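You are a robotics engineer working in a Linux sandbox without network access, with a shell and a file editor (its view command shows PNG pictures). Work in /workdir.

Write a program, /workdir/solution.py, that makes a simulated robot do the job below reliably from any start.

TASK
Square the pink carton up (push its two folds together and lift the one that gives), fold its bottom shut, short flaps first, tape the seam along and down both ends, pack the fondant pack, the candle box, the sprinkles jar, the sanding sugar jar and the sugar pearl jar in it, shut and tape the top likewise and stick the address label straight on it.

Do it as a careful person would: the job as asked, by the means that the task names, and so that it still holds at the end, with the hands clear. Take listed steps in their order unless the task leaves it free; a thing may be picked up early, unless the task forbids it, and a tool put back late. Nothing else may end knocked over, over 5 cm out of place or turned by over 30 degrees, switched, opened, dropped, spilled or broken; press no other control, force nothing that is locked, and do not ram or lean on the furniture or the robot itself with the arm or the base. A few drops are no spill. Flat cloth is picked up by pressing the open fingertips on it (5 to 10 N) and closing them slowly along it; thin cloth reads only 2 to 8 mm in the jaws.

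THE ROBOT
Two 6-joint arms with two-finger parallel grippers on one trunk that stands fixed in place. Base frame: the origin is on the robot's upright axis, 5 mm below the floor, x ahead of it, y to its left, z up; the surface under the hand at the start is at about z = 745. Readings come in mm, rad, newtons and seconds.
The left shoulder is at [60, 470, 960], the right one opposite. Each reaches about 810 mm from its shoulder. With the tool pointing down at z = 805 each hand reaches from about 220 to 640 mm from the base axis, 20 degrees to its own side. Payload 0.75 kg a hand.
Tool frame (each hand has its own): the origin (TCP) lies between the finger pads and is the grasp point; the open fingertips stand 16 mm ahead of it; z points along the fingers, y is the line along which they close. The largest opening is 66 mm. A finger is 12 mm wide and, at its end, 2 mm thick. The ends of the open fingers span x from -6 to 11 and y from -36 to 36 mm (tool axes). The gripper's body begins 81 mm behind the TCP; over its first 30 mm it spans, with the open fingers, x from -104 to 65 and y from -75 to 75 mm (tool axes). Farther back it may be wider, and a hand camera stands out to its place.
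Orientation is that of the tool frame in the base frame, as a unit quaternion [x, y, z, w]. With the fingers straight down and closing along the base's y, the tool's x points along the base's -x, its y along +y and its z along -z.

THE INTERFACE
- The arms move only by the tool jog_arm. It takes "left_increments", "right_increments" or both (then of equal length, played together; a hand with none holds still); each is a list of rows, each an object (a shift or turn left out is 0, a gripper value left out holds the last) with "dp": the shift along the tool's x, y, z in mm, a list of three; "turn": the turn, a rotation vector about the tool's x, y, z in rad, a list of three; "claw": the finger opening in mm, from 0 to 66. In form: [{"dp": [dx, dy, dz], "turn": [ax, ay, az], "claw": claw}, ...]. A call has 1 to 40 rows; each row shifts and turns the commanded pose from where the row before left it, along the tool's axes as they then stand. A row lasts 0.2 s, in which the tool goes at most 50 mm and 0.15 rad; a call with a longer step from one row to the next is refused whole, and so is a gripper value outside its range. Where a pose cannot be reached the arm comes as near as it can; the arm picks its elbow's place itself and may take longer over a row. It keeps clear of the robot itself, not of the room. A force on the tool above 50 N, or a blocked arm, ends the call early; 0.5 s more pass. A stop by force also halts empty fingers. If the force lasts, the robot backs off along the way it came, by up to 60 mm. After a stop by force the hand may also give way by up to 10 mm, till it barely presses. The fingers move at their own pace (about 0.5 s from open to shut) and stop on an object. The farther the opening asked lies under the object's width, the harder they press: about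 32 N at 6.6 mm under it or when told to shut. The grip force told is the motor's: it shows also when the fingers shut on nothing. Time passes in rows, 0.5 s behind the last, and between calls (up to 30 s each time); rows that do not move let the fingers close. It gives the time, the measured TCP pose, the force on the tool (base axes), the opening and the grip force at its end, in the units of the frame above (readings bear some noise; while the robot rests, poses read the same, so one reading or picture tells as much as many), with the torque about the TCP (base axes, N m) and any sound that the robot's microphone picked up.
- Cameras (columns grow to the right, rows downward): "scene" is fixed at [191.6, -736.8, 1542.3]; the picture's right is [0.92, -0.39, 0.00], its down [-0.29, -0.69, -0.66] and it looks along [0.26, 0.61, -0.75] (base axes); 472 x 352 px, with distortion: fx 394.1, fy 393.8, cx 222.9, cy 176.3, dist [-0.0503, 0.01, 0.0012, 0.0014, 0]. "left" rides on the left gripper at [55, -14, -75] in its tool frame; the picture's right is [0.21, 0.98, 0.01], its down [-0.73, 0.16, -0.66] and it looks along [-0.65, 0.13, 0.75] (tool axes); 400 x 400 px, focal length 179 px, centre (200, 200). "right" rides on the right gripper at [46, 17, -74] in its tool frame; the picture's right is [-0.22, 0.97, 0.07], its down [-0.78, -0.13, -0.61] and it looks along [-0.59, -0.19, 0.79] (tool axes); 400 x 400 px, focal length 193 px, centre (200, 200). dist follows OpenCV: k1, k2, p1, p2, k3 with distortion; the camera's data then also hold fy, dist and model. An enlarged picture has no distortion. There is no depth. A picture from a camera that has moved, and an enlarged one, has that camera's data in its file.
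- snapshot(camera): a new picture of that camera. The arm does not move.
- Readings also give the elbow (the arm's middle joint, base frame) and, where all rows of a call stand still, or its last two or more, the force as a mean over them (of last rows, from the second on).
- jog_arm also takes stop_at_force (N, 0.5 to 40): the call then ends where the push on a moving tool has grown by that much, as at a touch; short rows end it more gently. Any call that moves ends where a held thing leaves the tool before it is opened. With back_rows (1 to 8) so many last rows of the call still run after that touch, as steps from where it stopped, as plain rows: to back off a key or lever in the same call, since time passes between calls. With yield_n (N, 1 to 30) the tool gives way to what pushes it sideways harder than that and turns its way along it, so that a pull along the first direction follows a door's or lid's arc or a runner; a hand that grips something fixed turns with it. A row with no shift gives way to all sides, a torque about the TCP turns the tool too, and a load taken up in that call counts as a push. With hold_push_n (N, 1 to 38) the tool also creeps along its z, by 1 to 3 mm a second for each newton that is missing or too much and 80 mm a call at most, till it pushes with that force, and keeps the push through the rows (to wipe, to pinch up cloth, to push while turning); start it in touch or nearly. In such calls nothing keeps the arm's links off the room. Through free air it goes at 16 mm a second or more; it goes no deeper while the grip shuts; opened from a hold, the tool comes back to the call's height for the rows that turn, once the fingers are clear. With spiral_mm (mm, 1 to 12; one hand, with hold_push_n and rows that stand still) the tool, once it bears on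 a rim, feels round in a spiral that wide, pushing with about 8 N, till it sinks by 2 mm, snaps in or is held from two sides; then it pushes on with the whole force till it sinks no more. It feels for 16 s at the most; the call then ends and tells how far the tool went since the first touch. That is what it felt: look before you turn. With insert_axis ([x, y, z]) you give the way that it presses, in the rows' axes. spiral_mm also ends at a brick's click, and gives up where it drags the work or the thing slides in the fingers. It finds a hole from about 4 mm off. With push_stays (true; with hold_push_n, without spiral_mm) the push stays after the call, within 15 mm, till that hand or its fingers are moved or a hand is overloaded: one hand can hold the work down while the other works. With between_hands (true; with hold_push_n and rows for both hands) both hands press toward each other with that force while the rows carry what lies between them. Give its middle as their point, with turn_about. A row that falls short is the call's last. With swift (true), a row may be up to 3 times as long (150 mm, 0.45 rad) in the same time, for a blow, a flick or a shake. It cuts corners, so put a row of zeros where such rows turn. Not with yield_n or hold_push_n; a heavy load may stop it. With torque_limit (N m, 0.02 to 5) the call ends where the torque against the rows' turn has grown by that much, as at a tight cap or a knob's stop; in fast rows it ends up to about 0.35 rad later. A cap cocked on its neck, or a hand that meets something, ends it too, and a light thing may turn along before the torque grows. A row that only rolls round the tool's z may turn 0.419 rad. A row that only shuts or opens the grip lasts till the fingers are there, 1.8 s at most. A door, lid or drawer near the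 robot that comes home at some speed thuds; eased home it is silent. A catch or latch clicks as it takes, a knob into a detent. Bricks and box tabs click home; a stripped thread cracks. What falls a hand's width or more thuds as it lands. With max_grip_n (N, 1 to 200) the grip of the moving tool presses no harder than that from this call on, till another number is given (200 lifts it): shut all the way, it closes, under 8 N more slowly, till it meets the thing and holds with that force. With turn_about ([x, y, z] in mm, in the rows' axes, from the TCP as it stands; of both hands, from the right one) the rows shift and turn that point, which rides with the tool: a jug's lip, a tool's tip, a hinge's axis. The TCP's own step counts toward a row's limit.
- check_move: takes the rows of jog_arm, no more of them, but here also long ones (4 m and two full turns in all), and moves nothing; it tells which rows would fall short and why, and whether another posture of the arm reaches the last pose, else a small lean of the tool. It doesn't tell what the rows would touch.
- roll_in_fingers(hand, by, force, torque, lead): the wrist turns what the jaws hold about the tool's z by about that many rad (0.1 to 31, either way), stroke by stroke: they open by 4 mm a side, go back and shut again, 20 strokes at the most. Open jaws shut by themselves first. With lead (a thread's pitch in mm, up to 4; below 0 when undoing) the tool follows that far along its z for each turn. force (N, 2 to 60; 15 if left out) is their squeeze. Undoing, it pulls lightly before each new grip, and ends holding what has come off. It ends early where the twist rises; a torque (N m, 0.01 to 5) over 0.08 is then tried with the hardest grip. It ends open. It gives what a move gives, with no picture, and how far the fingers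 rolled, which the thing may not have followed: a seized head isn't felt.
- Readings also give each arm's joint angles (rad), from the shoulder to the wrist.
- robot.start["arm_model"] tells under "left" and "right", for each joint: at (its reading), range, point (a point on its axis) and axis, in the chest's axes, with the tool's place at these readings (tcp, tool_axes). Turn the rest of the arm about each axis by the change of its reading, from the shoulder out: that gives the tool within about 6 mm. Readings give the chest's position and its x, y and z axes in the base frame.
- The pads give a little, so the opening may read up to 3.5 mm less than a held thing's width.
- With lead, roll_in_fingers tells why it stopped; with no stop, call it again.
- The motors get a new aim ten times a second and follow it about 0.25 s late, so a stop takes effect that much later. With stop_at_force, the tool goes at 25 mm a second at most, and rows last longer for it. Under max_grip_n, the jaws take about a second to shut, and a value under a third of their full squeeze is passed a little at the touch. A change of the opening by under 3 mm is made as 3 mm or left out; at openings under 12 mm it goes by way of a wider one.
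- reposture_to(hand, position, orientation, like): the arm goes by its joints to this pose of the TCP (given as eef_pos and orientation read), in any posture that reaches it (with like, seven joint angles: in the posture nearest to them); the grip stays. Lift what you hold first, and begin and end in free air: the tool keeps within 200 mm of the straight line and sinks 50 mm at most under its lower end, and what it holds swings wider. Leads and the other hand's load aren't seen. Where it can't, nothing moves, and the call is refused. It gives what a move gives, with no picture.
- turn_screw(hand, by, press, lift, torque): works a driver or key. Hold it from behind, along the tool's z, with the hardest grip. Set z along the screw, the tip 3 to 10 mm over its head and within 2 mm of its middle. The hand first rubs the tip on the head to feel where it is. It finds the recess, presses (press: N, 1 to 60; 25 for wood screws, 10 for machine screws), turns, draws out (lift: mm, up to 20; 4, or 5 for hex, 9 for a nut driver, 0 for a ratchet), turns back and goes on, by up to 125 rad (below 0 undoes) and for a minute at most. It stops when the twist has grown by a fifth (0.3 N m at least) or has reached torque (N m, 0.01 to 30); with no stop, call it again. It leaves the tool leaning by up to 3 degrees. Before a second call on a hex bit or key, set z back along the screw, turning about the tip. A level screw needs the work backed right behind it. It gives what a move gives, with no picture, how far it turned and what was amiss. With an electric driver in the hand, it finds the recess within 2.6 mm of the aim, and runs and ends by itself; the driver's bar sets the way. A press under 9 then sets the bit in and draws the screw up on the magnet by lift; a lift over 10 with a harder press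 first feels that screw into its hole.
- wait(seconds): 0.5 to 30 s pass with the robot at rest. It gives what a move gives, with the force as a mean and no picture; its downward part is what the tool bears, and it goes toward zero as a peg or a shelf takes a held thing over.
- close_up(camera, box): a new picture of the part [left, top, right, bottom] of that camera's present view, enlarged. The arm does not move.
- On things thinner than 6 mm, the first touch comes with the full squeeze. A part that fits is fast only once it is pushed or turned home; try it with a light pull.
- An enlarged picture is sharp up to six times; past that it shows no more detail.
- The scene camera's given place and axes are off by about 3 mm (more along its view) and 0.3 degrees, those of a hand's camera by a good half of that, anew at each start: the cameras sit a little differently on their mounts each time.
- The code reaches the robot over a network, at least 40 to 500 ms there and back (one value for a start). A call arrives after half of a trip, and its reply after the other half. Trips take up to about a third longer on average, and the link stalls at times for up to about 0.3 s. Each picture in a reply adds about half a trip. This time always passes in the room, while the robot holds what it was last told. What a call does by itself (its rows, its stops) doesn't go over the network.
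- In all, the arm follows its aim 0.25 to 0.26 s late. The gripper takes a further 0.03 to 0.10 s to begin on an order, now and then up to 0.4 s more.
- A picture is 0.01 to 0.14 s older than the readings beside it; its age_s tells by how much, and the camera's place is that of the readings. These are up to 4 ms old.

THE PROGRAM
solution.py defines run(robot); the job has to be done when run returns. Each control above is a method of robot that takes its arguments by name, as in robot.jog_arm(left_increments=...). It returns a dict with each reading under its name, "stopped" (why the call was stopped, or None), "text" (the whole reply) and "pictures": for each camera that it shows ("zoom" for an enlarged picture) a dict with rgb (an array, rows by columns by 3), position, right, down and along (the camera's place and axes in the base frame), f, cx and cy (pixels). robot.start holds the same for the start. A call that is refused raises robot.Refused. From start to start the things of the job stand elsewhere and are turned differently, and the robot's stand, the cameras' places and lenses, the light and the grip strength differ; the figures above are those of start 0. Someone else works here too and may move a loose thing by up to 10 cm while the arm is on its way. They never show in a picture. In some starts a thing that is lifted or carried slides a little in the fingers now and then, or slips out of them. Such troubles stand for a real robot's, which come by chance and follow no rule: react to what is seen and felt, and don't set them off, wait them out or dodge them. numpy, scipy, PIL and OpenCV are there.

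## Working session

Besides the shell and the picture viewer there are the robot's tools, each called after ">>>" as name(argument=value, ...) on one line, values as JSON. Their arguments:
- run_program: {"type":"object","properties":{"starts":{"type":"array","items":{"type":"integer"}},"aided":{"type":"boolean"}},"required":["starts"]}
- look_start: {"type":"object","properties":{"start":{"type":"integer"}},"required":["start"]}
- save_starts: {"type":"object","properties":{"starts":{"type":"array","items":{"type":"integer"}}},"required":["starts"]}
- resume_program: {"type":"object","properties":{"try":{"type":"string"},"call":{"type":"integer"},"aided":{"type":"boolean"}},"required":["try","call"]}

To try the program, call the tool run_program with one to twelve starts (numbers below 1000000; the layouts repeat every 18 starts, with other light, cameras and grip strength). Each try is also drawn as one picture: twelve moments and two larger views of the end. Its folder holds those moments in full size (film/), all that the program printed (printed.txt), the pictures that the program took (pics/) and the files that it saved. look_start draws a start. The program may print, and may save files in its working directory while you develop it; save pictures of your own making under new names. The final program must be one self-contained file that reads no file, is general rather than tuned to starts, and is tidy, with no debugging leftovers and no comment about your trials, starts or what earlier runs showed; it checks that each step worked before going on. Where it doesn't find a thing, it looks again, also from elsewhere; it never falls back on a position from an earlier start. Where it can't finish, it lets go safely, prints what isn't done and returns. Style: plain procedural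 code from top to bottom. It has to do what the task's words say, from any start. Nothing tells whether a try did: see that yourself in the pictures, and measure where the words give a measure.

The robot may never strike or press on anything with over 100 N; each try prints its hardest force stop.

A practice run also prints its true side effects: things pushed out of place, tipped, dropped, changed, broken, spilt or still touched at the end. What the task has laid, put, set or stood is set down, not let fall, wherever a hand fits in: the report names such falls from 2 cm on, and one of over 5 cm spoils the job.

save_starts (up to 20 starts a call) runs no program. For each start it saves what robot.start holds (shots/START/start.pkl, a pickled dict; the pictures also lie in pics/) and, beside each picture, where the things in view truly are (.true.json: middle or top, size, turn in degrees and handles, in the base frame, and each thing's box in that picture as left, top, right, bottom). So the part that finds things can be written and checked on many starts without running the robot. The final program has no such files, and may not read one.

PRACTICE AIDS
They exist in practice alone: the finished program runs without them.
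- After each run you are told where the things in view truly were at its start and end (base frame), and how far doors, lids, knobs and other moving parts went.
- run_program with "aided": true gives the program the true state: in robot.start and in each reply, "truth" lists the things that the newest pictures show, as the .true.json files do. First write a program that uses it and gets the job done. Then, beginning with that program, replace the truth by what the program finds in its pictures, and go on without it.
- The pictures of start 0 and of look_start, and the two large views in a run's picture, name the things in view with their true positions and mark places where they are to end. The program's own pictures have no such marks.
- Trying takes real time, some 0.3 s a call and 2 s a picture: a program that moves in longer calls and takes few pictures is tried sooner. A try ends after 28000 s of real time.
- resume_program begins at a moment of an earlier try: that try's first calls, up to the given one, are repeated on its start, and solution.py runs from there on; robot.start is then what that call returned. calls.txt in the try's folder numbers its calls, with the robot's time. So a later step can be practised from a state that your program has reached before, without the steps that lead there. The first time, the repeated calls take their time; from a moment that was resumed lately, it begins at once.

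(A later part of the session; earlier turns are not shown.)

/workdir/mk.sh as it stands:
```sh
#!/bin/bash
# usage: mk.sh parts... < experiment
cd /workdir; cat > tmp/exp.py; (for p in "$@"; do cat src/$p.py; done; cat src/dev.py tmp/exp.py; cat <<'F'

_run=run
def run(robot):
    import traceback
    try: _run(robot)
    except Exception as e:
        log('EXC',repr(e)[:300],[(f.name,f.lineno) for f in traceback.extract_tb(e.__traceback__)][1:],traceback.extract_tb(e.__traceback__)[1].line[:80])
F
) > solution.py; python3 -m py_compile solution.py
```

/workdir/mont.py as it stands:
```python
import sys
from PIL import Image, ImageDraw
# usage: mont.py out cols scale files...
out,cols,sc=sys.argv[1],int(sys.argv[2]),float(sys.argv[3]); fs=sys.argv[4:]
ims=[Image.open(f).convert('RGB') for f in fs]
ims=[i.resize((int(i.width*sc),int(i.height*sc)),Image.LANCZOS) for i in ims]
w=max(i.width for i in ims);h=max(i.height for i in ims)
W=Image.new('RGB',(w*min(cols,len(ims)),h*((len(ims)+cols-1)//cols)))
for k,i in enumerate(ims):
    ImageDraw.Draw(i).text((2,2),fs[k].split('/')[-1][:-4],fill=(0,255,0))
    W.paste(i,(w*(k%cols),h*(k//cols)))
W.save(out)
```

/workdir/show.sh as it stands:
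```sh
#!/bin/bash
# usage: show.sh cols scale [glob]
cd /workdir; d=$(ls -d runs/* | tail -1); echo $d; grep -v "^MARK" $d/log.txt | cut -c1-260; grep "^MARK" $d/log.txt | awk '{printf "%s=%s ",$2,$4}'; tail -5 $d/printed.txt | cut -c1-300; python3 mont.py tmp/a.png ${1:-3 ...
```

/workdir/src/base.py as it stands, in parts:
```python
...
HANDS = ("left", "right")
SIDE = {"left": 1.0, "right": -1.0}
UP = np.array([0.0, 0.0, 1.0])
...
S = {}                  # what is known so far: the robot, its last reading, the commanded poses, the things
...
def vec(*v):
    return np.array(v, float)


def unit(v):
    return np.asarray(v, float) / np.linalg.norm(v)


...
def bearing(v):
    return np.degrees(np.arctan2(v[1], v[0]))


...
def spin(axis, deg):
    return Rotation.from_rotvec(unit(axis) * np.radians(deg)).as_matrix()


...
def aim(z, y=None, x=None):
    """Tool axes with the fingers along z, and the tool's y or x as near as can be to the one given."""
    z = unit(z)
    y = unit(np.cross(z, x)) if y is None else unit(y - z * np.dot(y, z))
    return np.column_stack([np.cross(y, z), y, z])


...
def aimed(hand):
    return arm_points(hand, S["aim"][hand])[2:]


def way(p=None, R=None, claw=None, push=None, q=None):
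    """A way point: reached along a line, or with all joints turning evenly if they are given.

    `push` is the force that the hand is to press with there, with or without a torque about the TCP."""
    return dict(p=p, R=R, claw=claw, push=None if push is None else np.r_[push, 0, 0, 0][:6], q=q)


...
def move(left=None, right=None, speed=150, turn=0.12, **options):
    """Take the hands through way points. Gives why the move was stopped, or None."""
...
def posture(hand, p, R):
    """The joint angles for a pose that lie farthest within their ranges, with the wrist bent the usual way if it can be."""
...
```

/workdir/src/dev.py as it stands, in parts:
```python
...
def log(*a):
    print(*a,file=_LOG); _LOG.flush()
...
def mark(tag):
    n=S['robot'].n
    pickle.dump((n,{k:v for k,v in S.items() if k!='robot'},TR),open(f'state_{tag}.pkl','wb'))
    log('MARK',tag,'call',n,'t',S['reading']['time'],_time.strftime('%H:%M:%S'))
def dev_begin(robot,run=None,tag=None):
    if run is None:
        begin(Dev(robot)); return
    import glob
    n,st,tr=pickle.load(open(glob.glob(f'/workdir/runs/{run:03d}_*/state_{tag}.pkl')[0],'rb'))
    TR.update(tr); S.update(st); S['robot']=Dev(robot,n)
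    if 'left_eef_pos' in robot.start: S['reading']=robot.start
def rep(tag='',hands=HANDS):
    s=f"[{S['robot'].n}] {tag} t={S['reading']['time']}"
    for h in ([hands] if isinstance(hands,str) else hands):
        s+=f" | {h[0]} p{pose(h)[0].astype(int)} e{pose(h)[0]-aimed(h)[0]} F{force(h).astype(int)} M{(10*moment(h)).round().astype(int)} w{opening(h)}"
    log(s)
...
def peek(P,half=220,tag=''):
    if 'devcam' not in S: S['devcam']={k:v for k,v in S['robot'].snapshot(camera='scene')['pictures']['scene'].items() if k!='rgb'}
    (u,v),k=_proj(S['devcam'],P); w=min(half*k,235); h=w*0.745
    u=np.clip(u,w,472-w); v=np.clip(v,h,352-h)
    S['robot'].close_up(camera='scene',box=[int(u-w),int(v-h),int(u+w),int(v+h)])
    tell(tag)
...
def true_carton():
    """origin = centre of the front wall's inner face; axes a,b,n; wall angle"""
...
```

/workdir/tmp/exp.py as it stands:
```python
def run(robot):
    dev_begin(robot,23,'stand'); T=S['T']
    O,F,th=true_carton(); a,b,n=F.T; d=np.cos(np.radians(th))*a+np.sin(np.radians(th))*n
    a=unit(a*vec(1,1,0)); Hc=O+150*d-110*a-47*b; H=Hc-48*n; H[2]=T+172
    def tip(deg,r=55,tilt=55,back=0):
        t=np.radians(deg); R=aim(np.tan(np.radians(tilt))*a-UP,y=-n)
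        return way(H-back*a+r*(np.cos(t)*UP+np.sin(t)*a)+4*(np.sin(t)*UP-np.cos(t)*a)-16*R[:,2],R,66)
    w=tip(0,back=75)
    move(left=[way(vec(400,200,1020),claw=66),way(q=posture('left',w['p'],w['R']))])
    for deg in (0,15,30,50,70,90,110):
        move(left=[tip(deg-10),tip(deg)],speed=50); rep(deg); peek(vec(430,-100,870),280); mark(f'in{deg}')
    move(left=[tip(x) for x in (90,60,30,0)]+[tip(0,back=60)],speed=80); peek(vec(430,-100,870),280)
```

>>> resume_program(try="023_start6", call=45, aided=true)

```text
start 6: the program ran to its end; ended at 98 s after 17 calls; force stops 0; side effects: order carton back bottom is still touched; picture: runs/026_start6/film.png
truly, at the start (base frame, mm): pink carton middle [432.0, -75.0, 740.0], turned -91.0 degrees; fondant pack middle [306.0, 216.0, 754.0], turned 5.0 degrees; pink carton inside top [387.0, -74.0, 817.0], turned -91.0 degrees; candle box middle [445.0, 245.0, 751.0], turned 86.0 degrees; sprinkles jar middle [333.0, 128.0, 772.0], turned -109.0 degrees; sanding sugar jar middle [458.0, 92.0, 772.0], turned 113.0 degrees; sugar pearl jar middle [368.0, 320.0, 772.0], turned 46.0 degrees; address label middle [582.0, 206.0, 813.0], turned -80.0 degrees; pink carton left bottom flap middle [348.0, -38.0, 747.0], turned to 0.0 degrees (shut 90.0, open 0.0); pink carton front bottom flap middle [343.0, -73.0, 740.0], turned to 0.0 degrees (shut 90.0, open 0.0); pink carton back bottom flap middle [339.0, -223.0, 749.0], turned to 0.0 degrees (shut 90.0, open 0.0); pink carton left wall middle [433.0, -40.0, 747.0], turned to 2.0 degrees (shut 90.0, open 0.0); pink carton back wall middle [428.0, -225.0, 749.0], turned to 178.0 degrees (shut 90.0, open 0.0); pink carton left top flap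 middle [518.0, -42.0, 747.0], turned to 0.0 degrees (shut 90.0, open 0.0); pink carton front top flap middle [521.0, -78.0, 740.0], turned to 0.0 degrees (shut 90.0, open 0.0); label feeder middle [608.0, 210.0, 776.0], turned -80.0 degrees
truly, at the end (base frame, mm): pink carton middle [319.0, -170.0, 865.0], turned -86.0 degrees; fondant pack middle [306.0, 216.0, 754.0], turned 5.0 degrees; pink carton inside top [395.0, -165.0, 909.0], turned -86.0 degrees; candle box middle [445.0, 245.0, 751.0], turned 86.0 degrees; sprinkles jar middle [292.0, 340.0, 772.0], turned -108.0 degrees; sanding sugar jar middle [462.0, 351.0, 772.0], turned 113.0 degrees; sugar pearl jar middle [368.0, 320.0, 772.0], turned 46.0 degrees; address label middle [582.0, 206.0, 813.0], turned -80.0 degrees; pink carton back bottom flap middle [473.0, -174.0, 954.0], turned to -0.4 degrees (shut 90.0, open 0.0); pink carton left bottom flap middle [387.0, -85.0, 941.0], turned to 39.8 degrees (shut 90.0, open 0.0); pink carton back wall middle [472.0, -174.0, 865.0], turned to 95.8 degrees (shut 90.0, open 0.0); pink carton left wall middle [388.0, -61.0, 865.0], turned to 84.2 degrees (shut 90.0, open 0.0); pink carton front bottom flap middle [318.0, -170.0, 954.0], turned to -1.6 degrees (shut 90.0, open 0.0); pink carton right bottom flap middle [403.0, -284.0, 950.0], turned to -0.0 degrees (shut 90.0, open 0.0); pink carton right wall middle [403.0, -284.0, 865.0], turned to 84.2 degrees (shut 90.0, open 0.0); pink carton left top flap middle [388.0, -61.0, 780.0], turned to -0.2 degrees (shut 90.0, open 0.0)
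truly, parts that move: pink carton left bottom flap turns from 90 (shut) to 0 (open) degrees: 0 at the start, 0 to 73.4 on the way, 39.8 at the end; pink carton front bottom flap turns from 90 (shut) to 0 (open) degrees: 0 at the start, -1.6 to 0 on the way, -1.6 at the end; pink carton back bottom flap turns from 90 (shut) to 0 (open) degrees: 0 at the start, -1.6 to 1.2 on the way, -0.4 at the end; pink carton left wall turns from 90 (shut) to 0 (open) degrees: 2 at the start, 2 to 92.9 on the way, 84.2 at the end; pink carton back wall turns from 90 (shut) to 0 (open) degrees: 178 at the start, 87.1 to 178 on the way, 95.8 at the end; pink carton left top flap turns from 90 (shut) to 0 (open) degrees: 0 at the start, -0.2 to 0 on the way, -0.2 at the end; pink carton front top flap turns from 90 (shut) to 0 (open) degrees: 0 at the start, -0.1 to 0 on the way, -0.1 at the end; pink carton right bottom flap turns from 90 (shut) to 0 (open) degrees: -0 at the start, -0 to -0 on the way, -0 at the end
```

```bash
cd /workdir && ./show.sh 4 0.9
```

```text
runs/026_start6
[47] 0 t=86.1 | l p[415 -35 973] e[ 5.2 10.3 -1.4] F[-8 10  0] M[ 0  1 -1] w65.9 | r p[ 466 -127  982] e[-2.1  0.2  7. ] F[8 5 7] M[2 1 1] w2.5
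[48]  TRUE bbf=1 fbf=-0 lbf=4 rbf=-0 btf=0 ltf=-0 bw=98 lw=82 rw=82 carton:[ 316 -161  869] y-85 t91 inside:[ 393 -154  912] y-85 tNone
[49] 15 t=87.5 | l p[417 -49 973] e[ 6.  10.  -1.2] F[-10  12   0] M[-1  0  0] w65.9 | r p[ 466 -127  983] e[-1.8 -0.2  7.2] F[7 5 7] M[3 2 1] w2.7
[50]  TRUE bbf=1 fbf=-0 lbf=6 rbf=-0 btf=0 ltf=-0 bw=90 lw=90 rw=90 carton:[ 317 -184  870] y-85 t91 inside:[ 394 -177  913] y-85 tNone
[51] 30 t=88.9 | l p[423 -60 967] e[11.  12.8 -2.1] F[-9 15  0] M[ 0  1 -1] w65.9 | r p[ 468 -131  982] e[ 0.6 -3.8  6.3] F[6 2 5] M[4 1 1] w2.7
[52]  TRUE bbf=1 fbf=-0 lbf=14 rbf=-0 btf=1 ltf=-0 bw=89 lw=91 rw=91 carton:[ 319 -188  868] y-85 t91 inside:[ 396 -182  911] y-85 tNone
[53] 50 t=90.3 | l p[424 -75 961] e[11.  13.1  3. ] F[-9 17  1] M[0 0 0] w65.8 | r p[ 473 -137  981] e[ 4.8 -9.6  5.9] F[4 0 3] M[4 0 0] w2.5
[54]  TRUE bbf=1 fbf=-0 lbf=24 rbf=-0 btf=1 ltf=-0 bw=88 lw=92 rw=92 carton:[ 322 -194  868] y-86 t91 inside:[ 400 -189  911] y-86 tNone
[55] 70 t=91.7 | l p[430 -87 956] e[15.7 12.3 13.9] F[-10  16   7] M[-1 -1  0] w65.0 | r p[ 478 -144  981] e[ 10.  -16.7   5.8] F[ 5 -2  4] M[3 1 0] w2.5
[56]  TRUE bbf=-1 fbf=-0 lbf=30 rbf=-0 btf=2 ltf=-0 bw=87 lw=93 rw=93 carton:[ 327 -200  865] y-88 t90 inside:[ 404 -196  909] y-88 tNone
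[57] 90 t=93.2 | l p[431 -96 948] e[16.3  8.1 24.5] F[-4  9 11] M[-1  0  4] w64.5 | r p[ 480 -147  981] e[ 12.  -19.7   5.9] F[ 6 -2  2] M[2 1 0] w2.5
[58]  TRUE bbf=-1 fbf=-0 lbf=44 rbf=-0 btf=2 ltf=-0 bw=88 lw=92 rw=92 carton:[ 328 -199  865] y-88 t90 inside:[ 404 -197  909] y-88 tNone
[59] 110 t=94.6 | l p[427 -99 930] e[12.4  3.  25.7] F[ 2  0 11] M[-1  1  2] w64.8 | r p[ 479 -146  981] e[ 10.8 -18.3   6. ] F[ 6 -3  3] M[-2  1 -1] w2.5
[60]  TRUE bbf=-1 fbf=-0 lbf=73 rbf=-0 btf=1 ftf=-0 ltf=-0 bw=93 lw=87 carton:[ 326 -184  865] y-88 t90 inside:[ 403 -182  909] y-88 tNone
[62]  TRUE bbf=-0 fbf=-2 lbf=40 rbf=-0 btf=-0 ltf=-0 bw=96 lw=84 rw=84 carton:[ 319 -170  865] y-86 t90 inside:[ 395 -165  909] y-86 tNone
in0=48 in15=50 in30=52 in50=54 in70=56 in90=58 in110=60 
```

View /workdir/tmp/a.png

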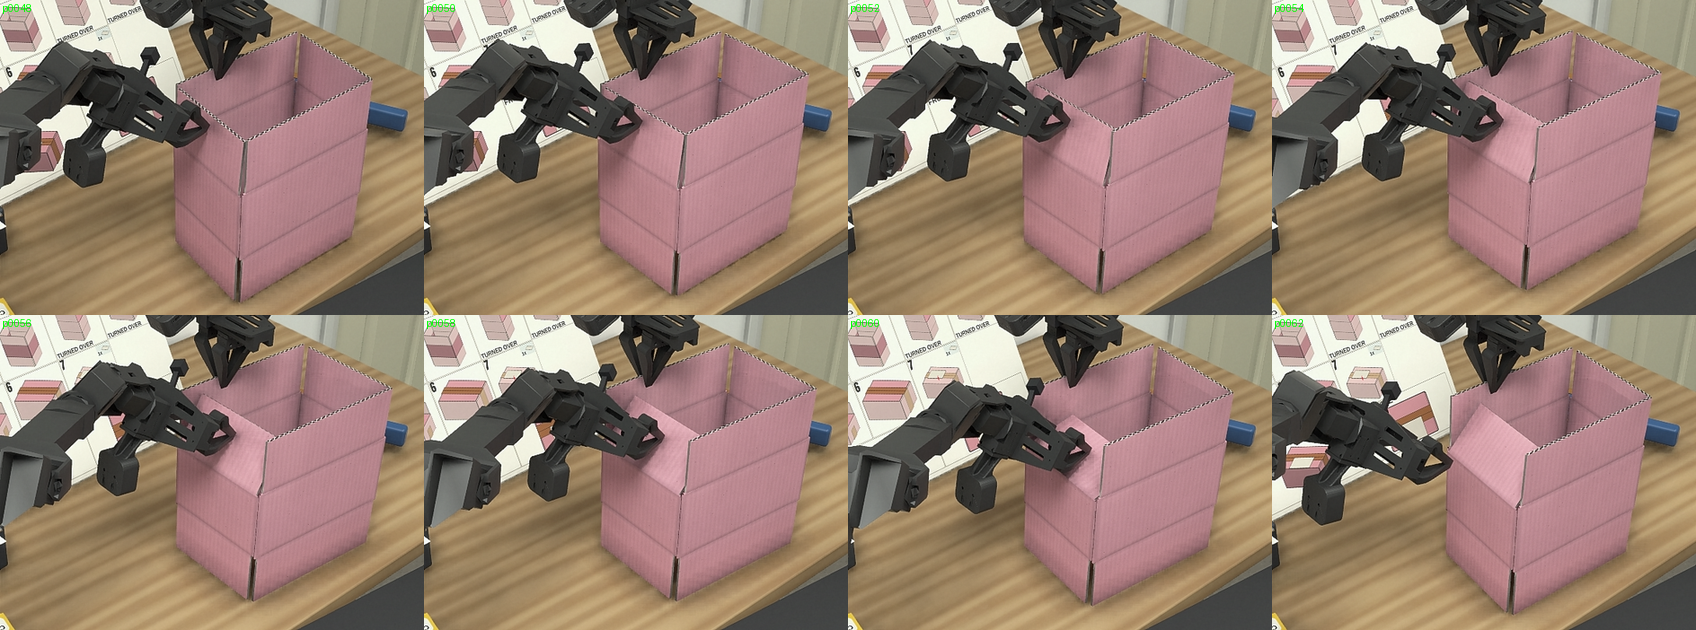

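```bash
cd /workdir && ./mk.sh base <<'E'
def run(robot):
    dev_begin(robot,26,'in110'); T=S['T']
    p,R=aimed('left'); move(left=way(p+vec(0,60,90))); 
    p,R=aimed('right'); move(right=[way(claw=30),way(p+60*UP-60*vec(0,1,0)),way(p+60*UP-220*vec(0,1,0),claw=66)])
    peek(vec(430,-150,870),280)
    O,F,th=true_carton(); a,b,n=F.T; d=np.cos(np.radians(th))*a+np.sin(np.radians(th))*n
    M=O+75*d-47*b; a=unit(a*vec(1,1,0)); M[2]=T+172; S['M']=M; S['a']=a
    def tip(h,deg,r=50,back=0,claw=50):
        g=SIDE[h]; H=M-g*(110+back)*a; t=np.radians(deg); R=aim(np.tan(np.radians(np.interp(deg,[0,45,90,150],[45,35,15,0])))*a*g-UP,x=a*g)
        return way(H+r*(np.cos(t)*UP+np.sin(t)*a*g)+7*(np.sin(t)*UP-np.cos(t)*a*g)-16*R[:,2],R,claw)
    w={'left':tip('left',10),'right':tip('right',0,back=20)}
    move(**{h:way(q=posture(h,w[h]['p'],w[h]['R']),claw=50) for h in HANDS})
    move(left=tip('left',45),right=tip('right',10),speed=50)
    M[:2]=(385,-10); move(left=tip('left',45),right=tip('right',10),speed=80); peek(vec(400,-30,870),280); mark('mid')
    for deg in (90,120,150,175):
        move(**{h:[tip(h,x) for x in np.linspace(50,deg,6)] for h in HANDS},speed=80); rep(deg); peek(vec(400,-30,870),280)
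        move(**{h:[tip(h,x) for x in np.linspace(deg,30,6)] for h in HANDS},speed=80); peek(vec(400,-30,870),280); mark(f'out{deg}')
E
python3 dry.py 26 60
```

```text
dry ok
```

>>> resume_program(try="026_start6", call=60, aided=true)

```text
start 6: the program ran to its end; ended at 135 s after 23 calls; force stops 0; side effects: none; picture: runs/027_start6/film.png
truly, at the start (base frame, mm): pink carton middle [432.0, -75.0, 740.0], turned -91.0 degrees; fondant pack middle [306.0, 216.0, 754.0], turned 5.0 degrees; pink carton inside top [387.0, -74.0, 817.0], turned -91.0 degrees; candle box middle [445.0, 245.0, 751.0], turned 86.0 degrees; sprinkles jar middle [333.0, 128.0, 772.0], turned -109.0 degrees; sanding sugar jar middle [458.0, 92.0, 772.0], turned 113.0 degrees; sugar pearl jar middle [368.0, 320.0, 772.0], turned 46.0 degrees; address label middle [582.0, 206.0, 813.0], turned -80.0 degrees; pink carton left bottom flap middle [348.0, -38.0, 747.0], turned to 0.0 degrees (shut 90.0, open 0.0); pink carton front bottom flap middle [343.0, -73.0, 740.0], turned to 0.0 degrees (shut 90.0, open 0.0); pink carton back bottom flap middle [339.0, -223.0, 749.0], turned to 0.0 degrees (shut 90.0, open 0.0); pink carton left wall middle [433.0, -40.0, 747.0], turned to 2.0 degrees (shut 90.0, open 0.0); pink carton back wall middle [428.0, -225.0, 749.0], turned to 178.0 degrees (shut 90.0, open 0.0); pink carton left top flap middle [518.0, -42.0, 747.0], turned to 0.0 degrees (shut 90.0, open 0.0); pink carton front top flap middle [521.0, -78.0, 740.0], turned to 0.0 degrees (shut 90.0, open 0.0); label feeder middle [608.0, 210.0, 776.0], turned -80.0 degrees
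truly, at the end (base frame, mm): pink carton middle [313.0, -8.0, 865.0], turned -78.0 degrees; fondant pack middle [306.0, 216.0, 754.0], turned 5.0 degrees; pink carton inside top [388.0, 8.0, 909.0], turned -78.0 degrees; candle box middle [445.0, 245.0, 751.0], turned 86.0 degrees; sprinkles jar middle [292.0, 340.0, 772.0], turned -108.0 degrees; sugar pearl jar middle [368.0, 320.0, 772.0], turned 46.0 degrees; address label middle [582.0, 206.0, 813.0], turned -80.0 degrees; pink carton left bottom flap middle [372.0, 78.0, 925.0], turned to 70.0 degrees (shut 90.0, open 0.0); pink carton right bottom flap middle [406.0, -73.0, 930.0], turned to 60.2 degrees (shut 90.0, open 0.0); pink carton left wall middle [367.0, 113.0, 865.0], turned to 86.8 degrees (shut 90.0, open 0.0); pink carton right wall middle [411.0, -106.0, 865.0], turned to 86.8 degrees (shut 90.0, open 0.0); pink carton back bottom flap middle [465.0, 15.0, 954.0], turned to -0.7 degrees (shut 90.0, open 0.0); pink carton front bottom flap middle [312.0, -8.0, 954.0], turned to -1.5 degrees (shut 90.0, open 0.0); pink carton back wall middle [465.0, 15.0, 865.0], turned to 93.2 degrees (shut 90.0, open 0.0); pink carton left top flap middle [367.0, 113.0, 780.0], turned to -0.2 degrees (shut 90.0, open 0.0); pink carton right top flap middle [411.0, -106.0, 780.0], turned to 0.3 degrees (shut 90.0, open 0.0)
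truly, parts that move: pink carton left bottom flap turns from 90 (shut) to 0 (open) degrees: 0 at the start, 0 to 115.5 on the way, 70 at the end; pink carton front bottom flap turns from 90 (shut) to 0 (open) degrees: 0 at the start, -5.1 to 0 on the way, -1.5 at the end; pink carton back bottom flap turns from 90 (shut) to 0 (open) degrees: 0 at the start, -1.6 to 1.2 on the way, -0.7 at the end; pink carton left wall turns from 90 (shut) to 0 (open) degrees: 2 at the start, 2 to 92.9 on the way, 86.8 at the end; pink carton back wall turns from 90 (shut) to 0 (open) degrees: 178 at the start, 87.1 to 178 on the way, 93.2 at the end; pink carton left top flap turns from 90 (shut) to 0 (open) degrees: 0 at the start, -0.2 to 0 on the way, -0.2 at the end; pink carton front top flap turns from 90 (shut) to 0 (open) degrees: 0 at the start, -0.1 to 2.1 on the way, -0.1 at the end; pink carton right bottom flap turns from 90 (shut) to 0 (open) degrees: -0 at the start, -0 to 105.3 on the way, 60.2 at the end
```

```bash
cd /workdir && ./show.sh 4 0.9
```

```text
runs/027_start6
[63]  TRUE bbf=-0 fbf=-1 lbf=40 rbf=-0 btf=-0 ltf=-0 bw=96 lw=84 rw=84 carton:[ 317 -167  865] y-87 t90 inside:[ 394 -163  909] y-87 tNone
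[67]  TRUE bbf=-0 fbf=-3 lbf=44 rbf=3 ftf=0 ltf=-0 bw=97 lw=83 rw=83 carton:[314 -10 865] y-80 t90 inside:[390   4 909] y-80 tNone
[68] 90 t=113.5 | l p[391  65 940] e[ 9.7 11.5  7. ] F[-5 12  3] M[-2  1 -1] w49.7 | r p[386 -76 945] e[-2.5 -2.8 12.1] F[-8 -9  1] M[1 1 1] w50.5
[69]  TRUE bbf=-2 fbf=-5 lbf=74 rbf=59 ftf=1 ltf=-0 bw=94 lw=86 rw=86 carton:[321  -3 865] y-80 t90 inside:[396  11 909] y-80 tNone
[71]  TRUE bbf=-2 fbf=-2 lbf=44 rbf=29 ftf=1 ltf=-0 bw=96 lw=84 rw=84 carton:[317   2 865] y-79 t90 inside:[392  17 909] y-79 tNone
[72] 120 t=118.1 | l p[383  55 915] e[2.4 0.  7.4] F[-6  5  0] M[-2  0  0] w49.7 | r p[380 -69 924] e[-8.5  5.5 16.4] F[-7 -5  6] M[1 3 1] w50.4
[73]  TRUE bbf=-2 fbf=-4 lbf=101 rbf=88 ftf=2 ltf=-0 bw=93 lw=87 rw=87 carton:[316  -8 865] y-80 t90 inside:[392   6 909] y-80 tNone
[75]  TRUE bbf=-1 fbf=-2 lbf=56 rbf=45 ftf=1 ltf=-0 bw=94 lw=86 rw=86 carton:[315  -6 865] y-78 t90 inside:[391  10 909] y-78 tNone
[76] 150 t=124.5 | l p[383  61 911] e[ 3.2 -7.3 23.9] F[-5  4 13] M[-1 -9  1] w50.1 | r p[381 -74 912] e[-8.4 13.9 25.1] F[-2  0 13] M[0 9 2] w50.1
[77]  TRUE bbf=0 fbf=-3 lbf=109 rbf=105 ftf=1 ltf=-0 bw=93 lw=87 rw=87 carton:[315 -10 865] y-80 t90 inside:[390   4 909] y-80 tNone
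[79]  TRUE bbf=-0 fbf=-2 lbf=59 rbf=57 ftf=-0 ltf=-0 bw=93 lw=87 rw=87 carton:[315  -7 865] y-79 t90 inside:[390   8 909] y-79 tNone
[80] 175 t=131.2 | l p[378  68 910] e[ -0.8 -20.3  32.2] F[  7 -18  20] M[ 7 -7  0] w49.7 | r p[375 -80 913] e[-15.1  27.9  36.1] F[ 4 18 23] M[-12  11  -4] w49.6
[81]  TRUE bbf=1 fbf=-4 lbf=116 rbf=104 btf=-1 ltf=-0 bw=88 lw=92 rw=92 carton:[310 -16 865] y-80 t90 inside:[385  -2 909] y-80 tNone
[83]  TRUE bbf=-1 fbf=-2 lbf=70 rbf=60 btf=1 ltf=-0 bw=93 lw=87 rw=87 carton:[313  -8 865] y-78 t90 inside:[388   8 909] y-78 tNone
mid=67 out90=71 out120=75 out150=79 out175=83 
```

View /workdir/tmp/a.png

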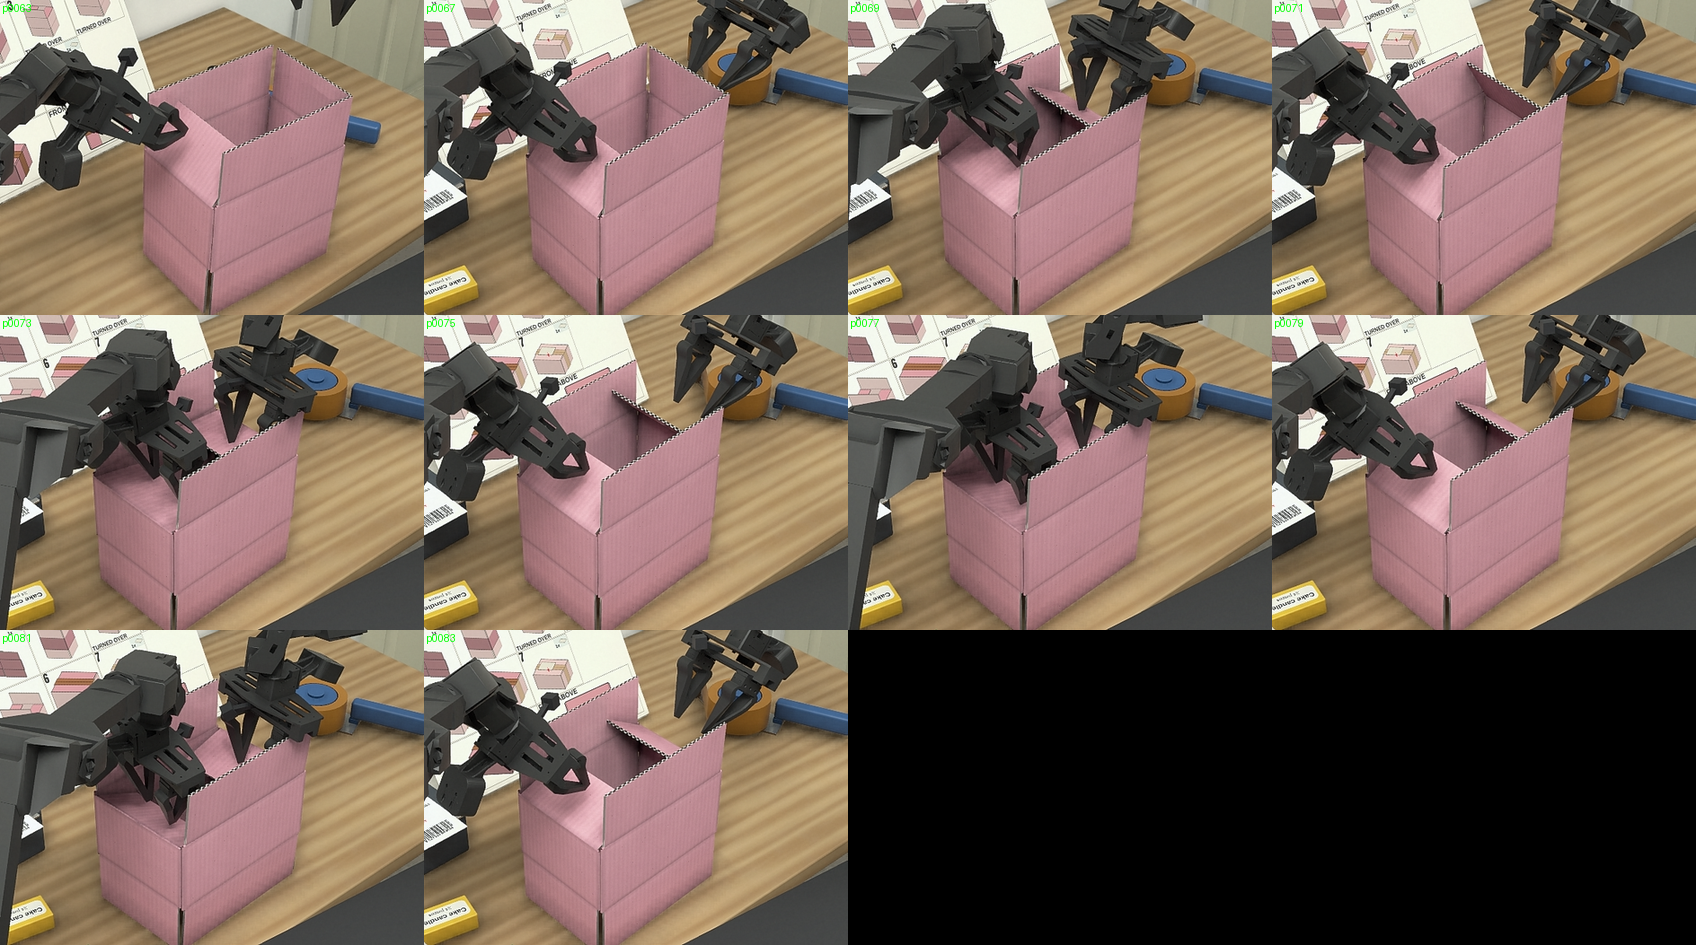

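```bash
cd /workdir && ./mk.sh base <<'E'
def run(robot):
    dev_begin(robot,27,'out175'); T=S['T']
    move(**{h:way(aimed(h)[0]+vec(-20,150*SIDE[h],80)) for h in HANDS})
    O,F,th=true_carton(); a,b,n=F.T; d=np.cos(np.radians(th))*a+np.sin(np.radians(th))*n
    G=O*vec(1,1,0)+UP*(T+243)-1.5*n; R=aim(-UP,y=n if 0 else -n)
    move(right=[way(q=posture('right',G+50*UP,R),claw=40),way(G,R)]); log(S['aim']['right']); move(right=way(claw=0)); rep()
    M=vec(400,-30,T+175.5); G2=M+vec(0,-76.5,67.5); R2=spin(UP,-bearing(a))@R
    move(right=[way(G+10*UP),way(G2+10*UP,R2),way(G2-3*UP)],speed=100); log(S['aim']['right'])
    move(right=[way(claw=30),way(),way(G2+60*UP)]); peek(M-50*UP,280); mark('turned')
    O,F,th=true_carton(); a,b,n=F.T; M[:2]=(O+75*n)[:2]
    def tip(h,deg,r=50,back=0,claw=66):
        g=SIDE[h]; e=-g*n; H=M-(75+back)*e; t=np.radians(deg); R=aim(np.tan(np.radians(np.interp(deg,[0,45,90],[50,45,40])))*e-UP,x=e)
        return way(H+r*(np.cos(t)*UP+np.sin(t)*e)+7*(np.sin(t)*UP-np.cos(t)*e)-16*R[:,2],R,claw)
    w={h:tip(h,0,back=30) for h in HANDS}
    move(**{h:[way(q=posture(h,w[h]['p']+60*UP,w[h]['R']),claw=66),w[h]] for h in HANDS})
    for deg in (15,30,50,70,90,110):
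        move(**{h:[tip(h,deg-10),tip(h,deg)] for h in HANDS},speed=50); rep(deg); peek(M-30*UP,240); mark(f'in{deg}')
E
python3 dry.py 27 83
```

```text
EXC Failed('the left arm does not reach [ 510.   32. 1035.]') [('run', 355), ('posture', 244)] move(**{h:[way(q=posture(h,w[h]['p']+60*UP,w[h]['R']),claw=66),w[h]] for h in HA
```

>>> resume_program(try="027_start6", call=83, aided=true)

```text
start 6: the program ran to its end; ended at 173 s after 20 calls; force stops 0; side effects: order carton back bottom is still touched; order carton front bottom is still touched; picture: runs/028_start6/film.png
truly, at the start (base frame, mm): pink carton middle [432.0, -75.0, 740.0], turned -91.0 degrees; fondant pack middle [306.0, 216.0, 754.0], turned 5.0 degrees; pink carton inside top [387.0, -74.0, 817.0], turned -91.0 degrees; candle box middle [445.0, 245.0, 751.0], turned 86.0 degrees; sprinkles jar middle [333.0, 128.0, 772.0], turned -109.0 degrees; sanding sugar jar middle [458.0, 92.0, 772.0], turned 113.0 degrees; sugar pearl jar middle [368.0, 320.0, 772.0], turned 46.0 degrees; address label middle [582.0, 206.0, 813.0], turned -80.0 degrees; pink carton left bottom flap middle [348.0, -38.0, 747.0], turned to 0.0 degrees (shut 90.0, open 0.0); pink carton front bottom flap middle [343.0, -73.0, 740.0], turned to 0.0 degrees (shut 90.0, open 0.0); pink carton back bottom flap middle [339.0, -223.0, 749.0], turned to 0.0 degrees (shut 90.0, open 0.0); pink carton left wall middle [433.0, -40.0, 747.0], turned to 2.0 degrees (shut 90.0, open 0.0); pink carton back wall middle [428.0, -225.0, 749.0], turned to 178.0 degrees (shut 90.0, open 0.0); pink carton left top flap middle [518.0, -42.0, 747.0], turned to 0.0 degrees (shut 90.0, open 0.0); pink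 carton front top flap middle [521.0, -78.0, 740.0], turned to 0.0 degrees (shut 90.0, open 0.0); label feeder middle [608.0, 210.0, 776.0], turned -80.0 degrees
truly, at the end (base frame, mm): pink carton middle [405.0, -104.0, 865.0], turned -4.0 degrees; fondant pack middle [306.0, 216.0, 754.0], turned 5.0 degrees; pink carton inside top [410.0, -27.0, 909.0], turned -4.0 degrees; candle box middle [445.0, 245.0, 751.0], turned 86.0 degrees; sprinkles jar middle [292.0, 340.0, 772.0], turned -108.0 degrees; sanding sugar jar middle [462.0, 351.0, 772.0], turned 113.0 degrees; sugar pearl jar middle [368.0, 320.0, 772.0], turned 46.0 degrees; address label middle [582.0, 206.0, 813.0], turned -80.0 degrees; pink carton back bottom flap middle [422.0, 48.0, 954.0], turned to 0.5 degrees (shut 90.0, open 0.0); pink carton front bottom flap middle [405.0, -104.0, 954.0], turned to 0.4 degrees (shut 90.0, open 0.0); pink carton back wall middle [422.0, 49.0, 865.0], turned to 92.7 degrees (shut 90.0, open 0.0); pink carton right bottom flap middle [492.0, -31.0, 931.0], turned to 60.2 degrees (shut 90.0, open 0.0); pink carton right wall middle [525.0, -35.0, 865.0], turned to 87.3 degrees (shut 90.0, open 0.0); pink carton left bottom flap middle [336.0, -24.0, 928.0], turned to 63.8 degrees (shut 90.0, open 0.0); pink carton front top flap middle [405.0, -104.0, 776.0], turned to -0.7 degrees (shut 90.0, open 0.0); pink carton back top flap middle [422.0, 48.0, 776.0], turned to 0.7 degrees (shut 90.0, open 0.0)
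truly, parts that move: pink carton left bottom flap turns from 90 (shut) to 0 (open) degrees: 0 at the start, 0 to 115.5 on the way, 63.8 at the end; pink carton front bottom flap turns from 90 (shut) to 0 (open) degrees: 0 at the start, -5.1 to 5.7 on the way, 0.4 at the end; pink carton back bottom flap turns from 90 (shut) to 0 (open) degrees: 0 at the start, -1.6 to 5.3 on the way, 0.5 at the end; pink carton left wall turns from 90 (shut) to 0 (open) degrees: 2 at the start, 2 to 91.7 on the way, 87.3 at the end; pink carton back wall turns from 90 (shut) to 0 (open) degrees: 178 at the start, 88.3 to 178 on the way, 92.7 at the end; pink carton left top flap turns from 90 (shut) to 0 (open) degrees: 0 at the start, -0.2 to 0 on the way, -0.2 at the end; pink carton front top flap turns from 90 (shut) to 0 (open) degrees: 0 at the start, -0.7 to 0 on the way, -0.7 at the end; pink carton right bottom flap turns from 90 (shut) to 0 (open) degrees: -0 at the start, -0 to 105.3 on the way, 60.2 at the end
```

```bash
cd /workdir && ./show.sh 4 0.9
```

```text
runs/028_start6
[ 1.1  0.6  0.9 -0.   1.6 -0.7]
[86]  t=145.2 | l p[ 357  244 1050] e[-1.9  3.4 -0.3] F[ 5 -3  1] M[-1 -1  0] w50.0 | r p[310  -9 977] e[-3.3 -1.9 -4.9] F[ 8 17  3] M[-1 -1 -1] w2.5
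[ 0.8  0.5  1.1 -0.   1.5 -2.3]
[89]  TRUE bbf=-1 fbf=-0 lbf=64 rbf=60 ftf=-1 bw=93 lw=87 rw=87 carton:[ 392 -106  865] y0 t90 inside:[392 -30 909] y0 tNone
[92] 15 t=163.4 | l p[395  62 973] e[ 3.  11.6 -1.3] F[-7  9 -1] M[-1  1 -2] w65.9 | r p[ 389 -117  979] e[-2.5 -7.3  4.7] F[-6 -8  0] M[1 1 2] w65.9
[93]  TRUE bbf=4 fbf=5 lbf=64 rbf=60 btf=1 ftf=-1 bw=91 lw=89 rw=89 carton:[ 395 -104  865] y0 t90 inside:[394 -28 909] y0 tNone
[94] 30 t=164.8 | l p[406  62 968] e[14.8 24.  -4.1] F[-9 18 -2] M[-1  0 -4] w65.9 | r p[ 398 -117  974] e[  7.  -20.7   2.5] F[ -6 -17   0] M[1 1 5] w65.9
[95]  TRUE bbf=5 fbf=6 lbf=64 rbf=60 btf=1 ftf=-1 bw=90 lw=90 rw=90 carton:[ 394 -105  865] y0 t90 inside:[394 -29 909] y0 tNone
[96] 50 t=166.1 | l p[420  62 955] e[28.9 40.  -7.9] F[-10  29   0] M[-1  0 -6] w65.7 | r p[ 412 -120  960] e[ 20.6 -38.3  -2.4] F[ -7 -28   1] M[1 2 9] w65.9
[97]  TRUE bbf=5 fbf=6 lbf=64 rbf=60 btf=1 ftf=-1 bw=90 lw=90 rw=90 carton:[ 391 -106  865] y-2 t90 inside:[394 -29 909] y-2 tNone
[98] 70 t=167.8 | l p[436  61 953] e[44.6 49.9  3.7] F[-8 35  8] M[ -2   3 -10] w65.7 | r p[ 422 -123  944] e[ 30.7 -53.3  -5.9] F[ -9 -35   2] M[ 0  3 10] w65.9
[99]  TRUE bbf=5 fbf=6 lbf=64 rbf=60 btf=0 ftf=-0 bw=90 lw=90 rw=90 carton:[ 402 -108  865] y-3 t90 inside:[406 -31 909] y-3 tNone
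  [100] stops so far: 1 | stopped in row 2 (right hand): the arm was blocked (hand on something outside); the commanded pose is now the measured one
[100] 90 t=169.5 | l p[445  66 934] e[0. 0. 0.] F[0 0 0] M[ 0 -1  1] w65.9 | r p[ 430 -126  929] e[0. 0. 0.] F[ 0 -1  0] M[ 0  0 -1] w65.9
[101]  TRUE bbf=1 fbf=1 lbf=64 rbf=60 btf=0 ftf=-0 bw=92 lw=88 rw=88 carton:[ 399 -106  865] y-4 t90 inside:[405 -30 909] y-4 tNone
  [102] stops so far: 2 | stopped in row 10 (left hand): the arm was blocked (hand on something outside); the commanded pose is now the measured one
[102] 110 t=172.6 | l p[453  69 921] e[0. 0. 0.] F[ 0  1 -2] M[-1 -1  0] w65.9 | r p[ 435 -124  917] e[0. 0. 0.] F[0 0 1] M[ 1  0 -1] w65.9
[103]  TRUE bbf=0 fbf=0 lbf=64 rbf=60 btf=1 ftf=-1 bw=93 lw=87 rw=87 carton:[ 405 -104  865] y-4 t90 inside:[410 -27 909] y-4 tNone
turned=89 in15=93 in30=95 in50=97 in70=99 in90=101 in110=103 
```

View /workdir/tmp/a.png

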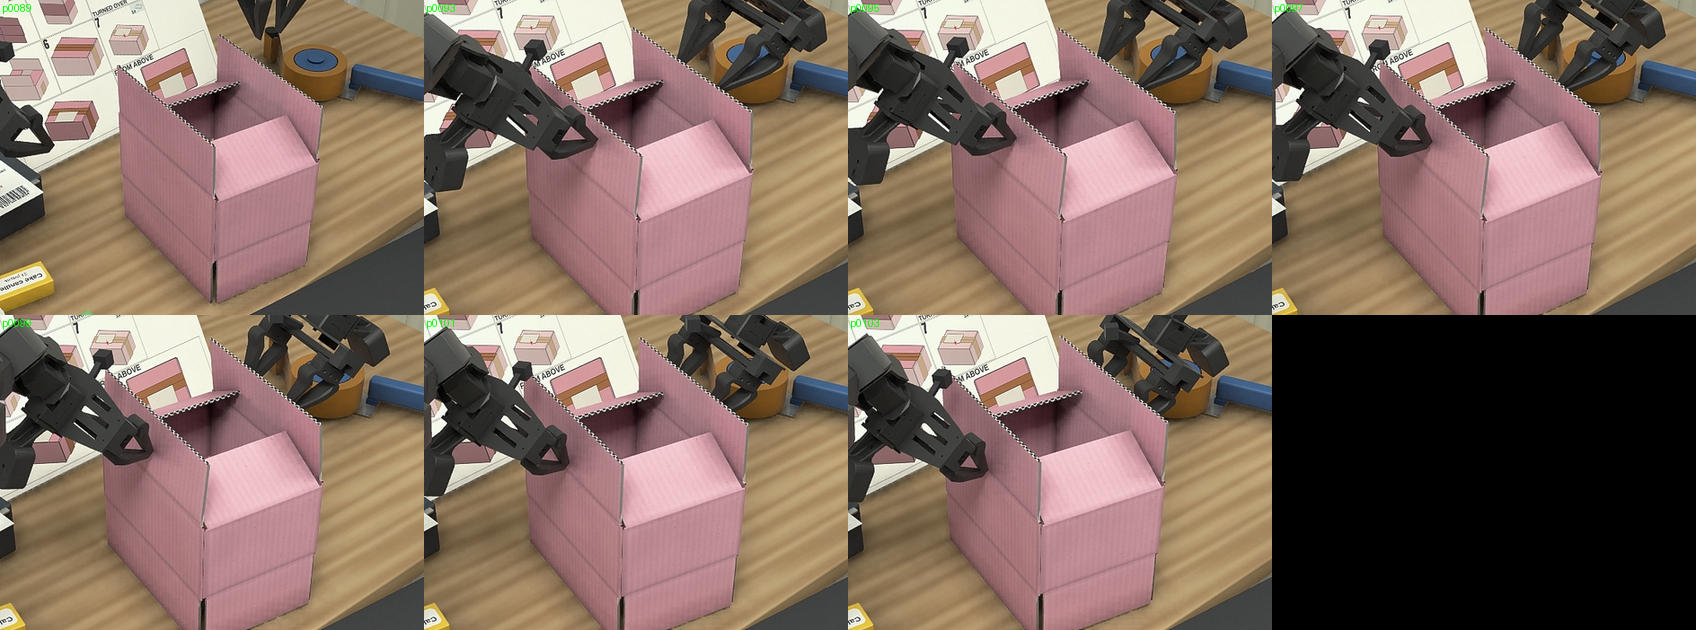

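```bash
cd /workdir && ./mk.sh base <<'E'
def run(robot):
    dev_begin(robot,27,'out175'); T=S['T']
    move(**{h:way(aimed(h)[0]+vec(-20,100*SIDE[h],50)) for h in HANDS})
    O,F,th=true_carton(); a,b,n=F.T; a=unit(a*vec(1,1,0)); O[2]=T+175.5; m=np.cross(UP,a)
    def tip(h,r,d,z,roll,claw):
        e=SIDE[h]*a; R=spin(np.cross(UP,m),roll)@aim(e*np.sin(np.radians(60))-0.5*UP,x=-UP); s=np.sign(aim(e-UP,x=-UP)[:,1]@m)
        return way(O+(r-110)*e+d*m+z*UP-R@vec(0,s*(claw/2+1),16),R,claw)
    arc=lambda h,t:tip(h,50*np.sin(np.radians(t))-5*np.cos(np.radians(t)),28,50*np.cos(np.radians(t))+3*np.sin(np.radians(t)),0,50)
    w={h:arc(h,-20) for h in HANDS}
    move(**{h:way(q=posture(h,w[h]['p'],w[h]['R']),claw=50) for h in HANDS}); log(S['aim'])
    move(**{h:[arc(h,t) for t in (20,50,75,100)] for h in HANDS},speed=60); rep(); peek(O+60*m,220); mark('short')
    for k in ((50,20,-4,20,30),(48,14,0,40,16),(42,18,4,55,12),(32,35,4,75,12),(24,50,0,90,12)):
        move(**{h:tip(h,*k) for h in HANDS},speed=60); rep(k); peek(O+60*m,220)
    log(S['aim'])
    move(**{h:tip(h,-50,70,0,90,16) for h in HANDS},speed=60); rep(k); peek(O+60*m,220); mark('locked')
E
python3 dry.py 27 83
```

```text
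dry ok
```

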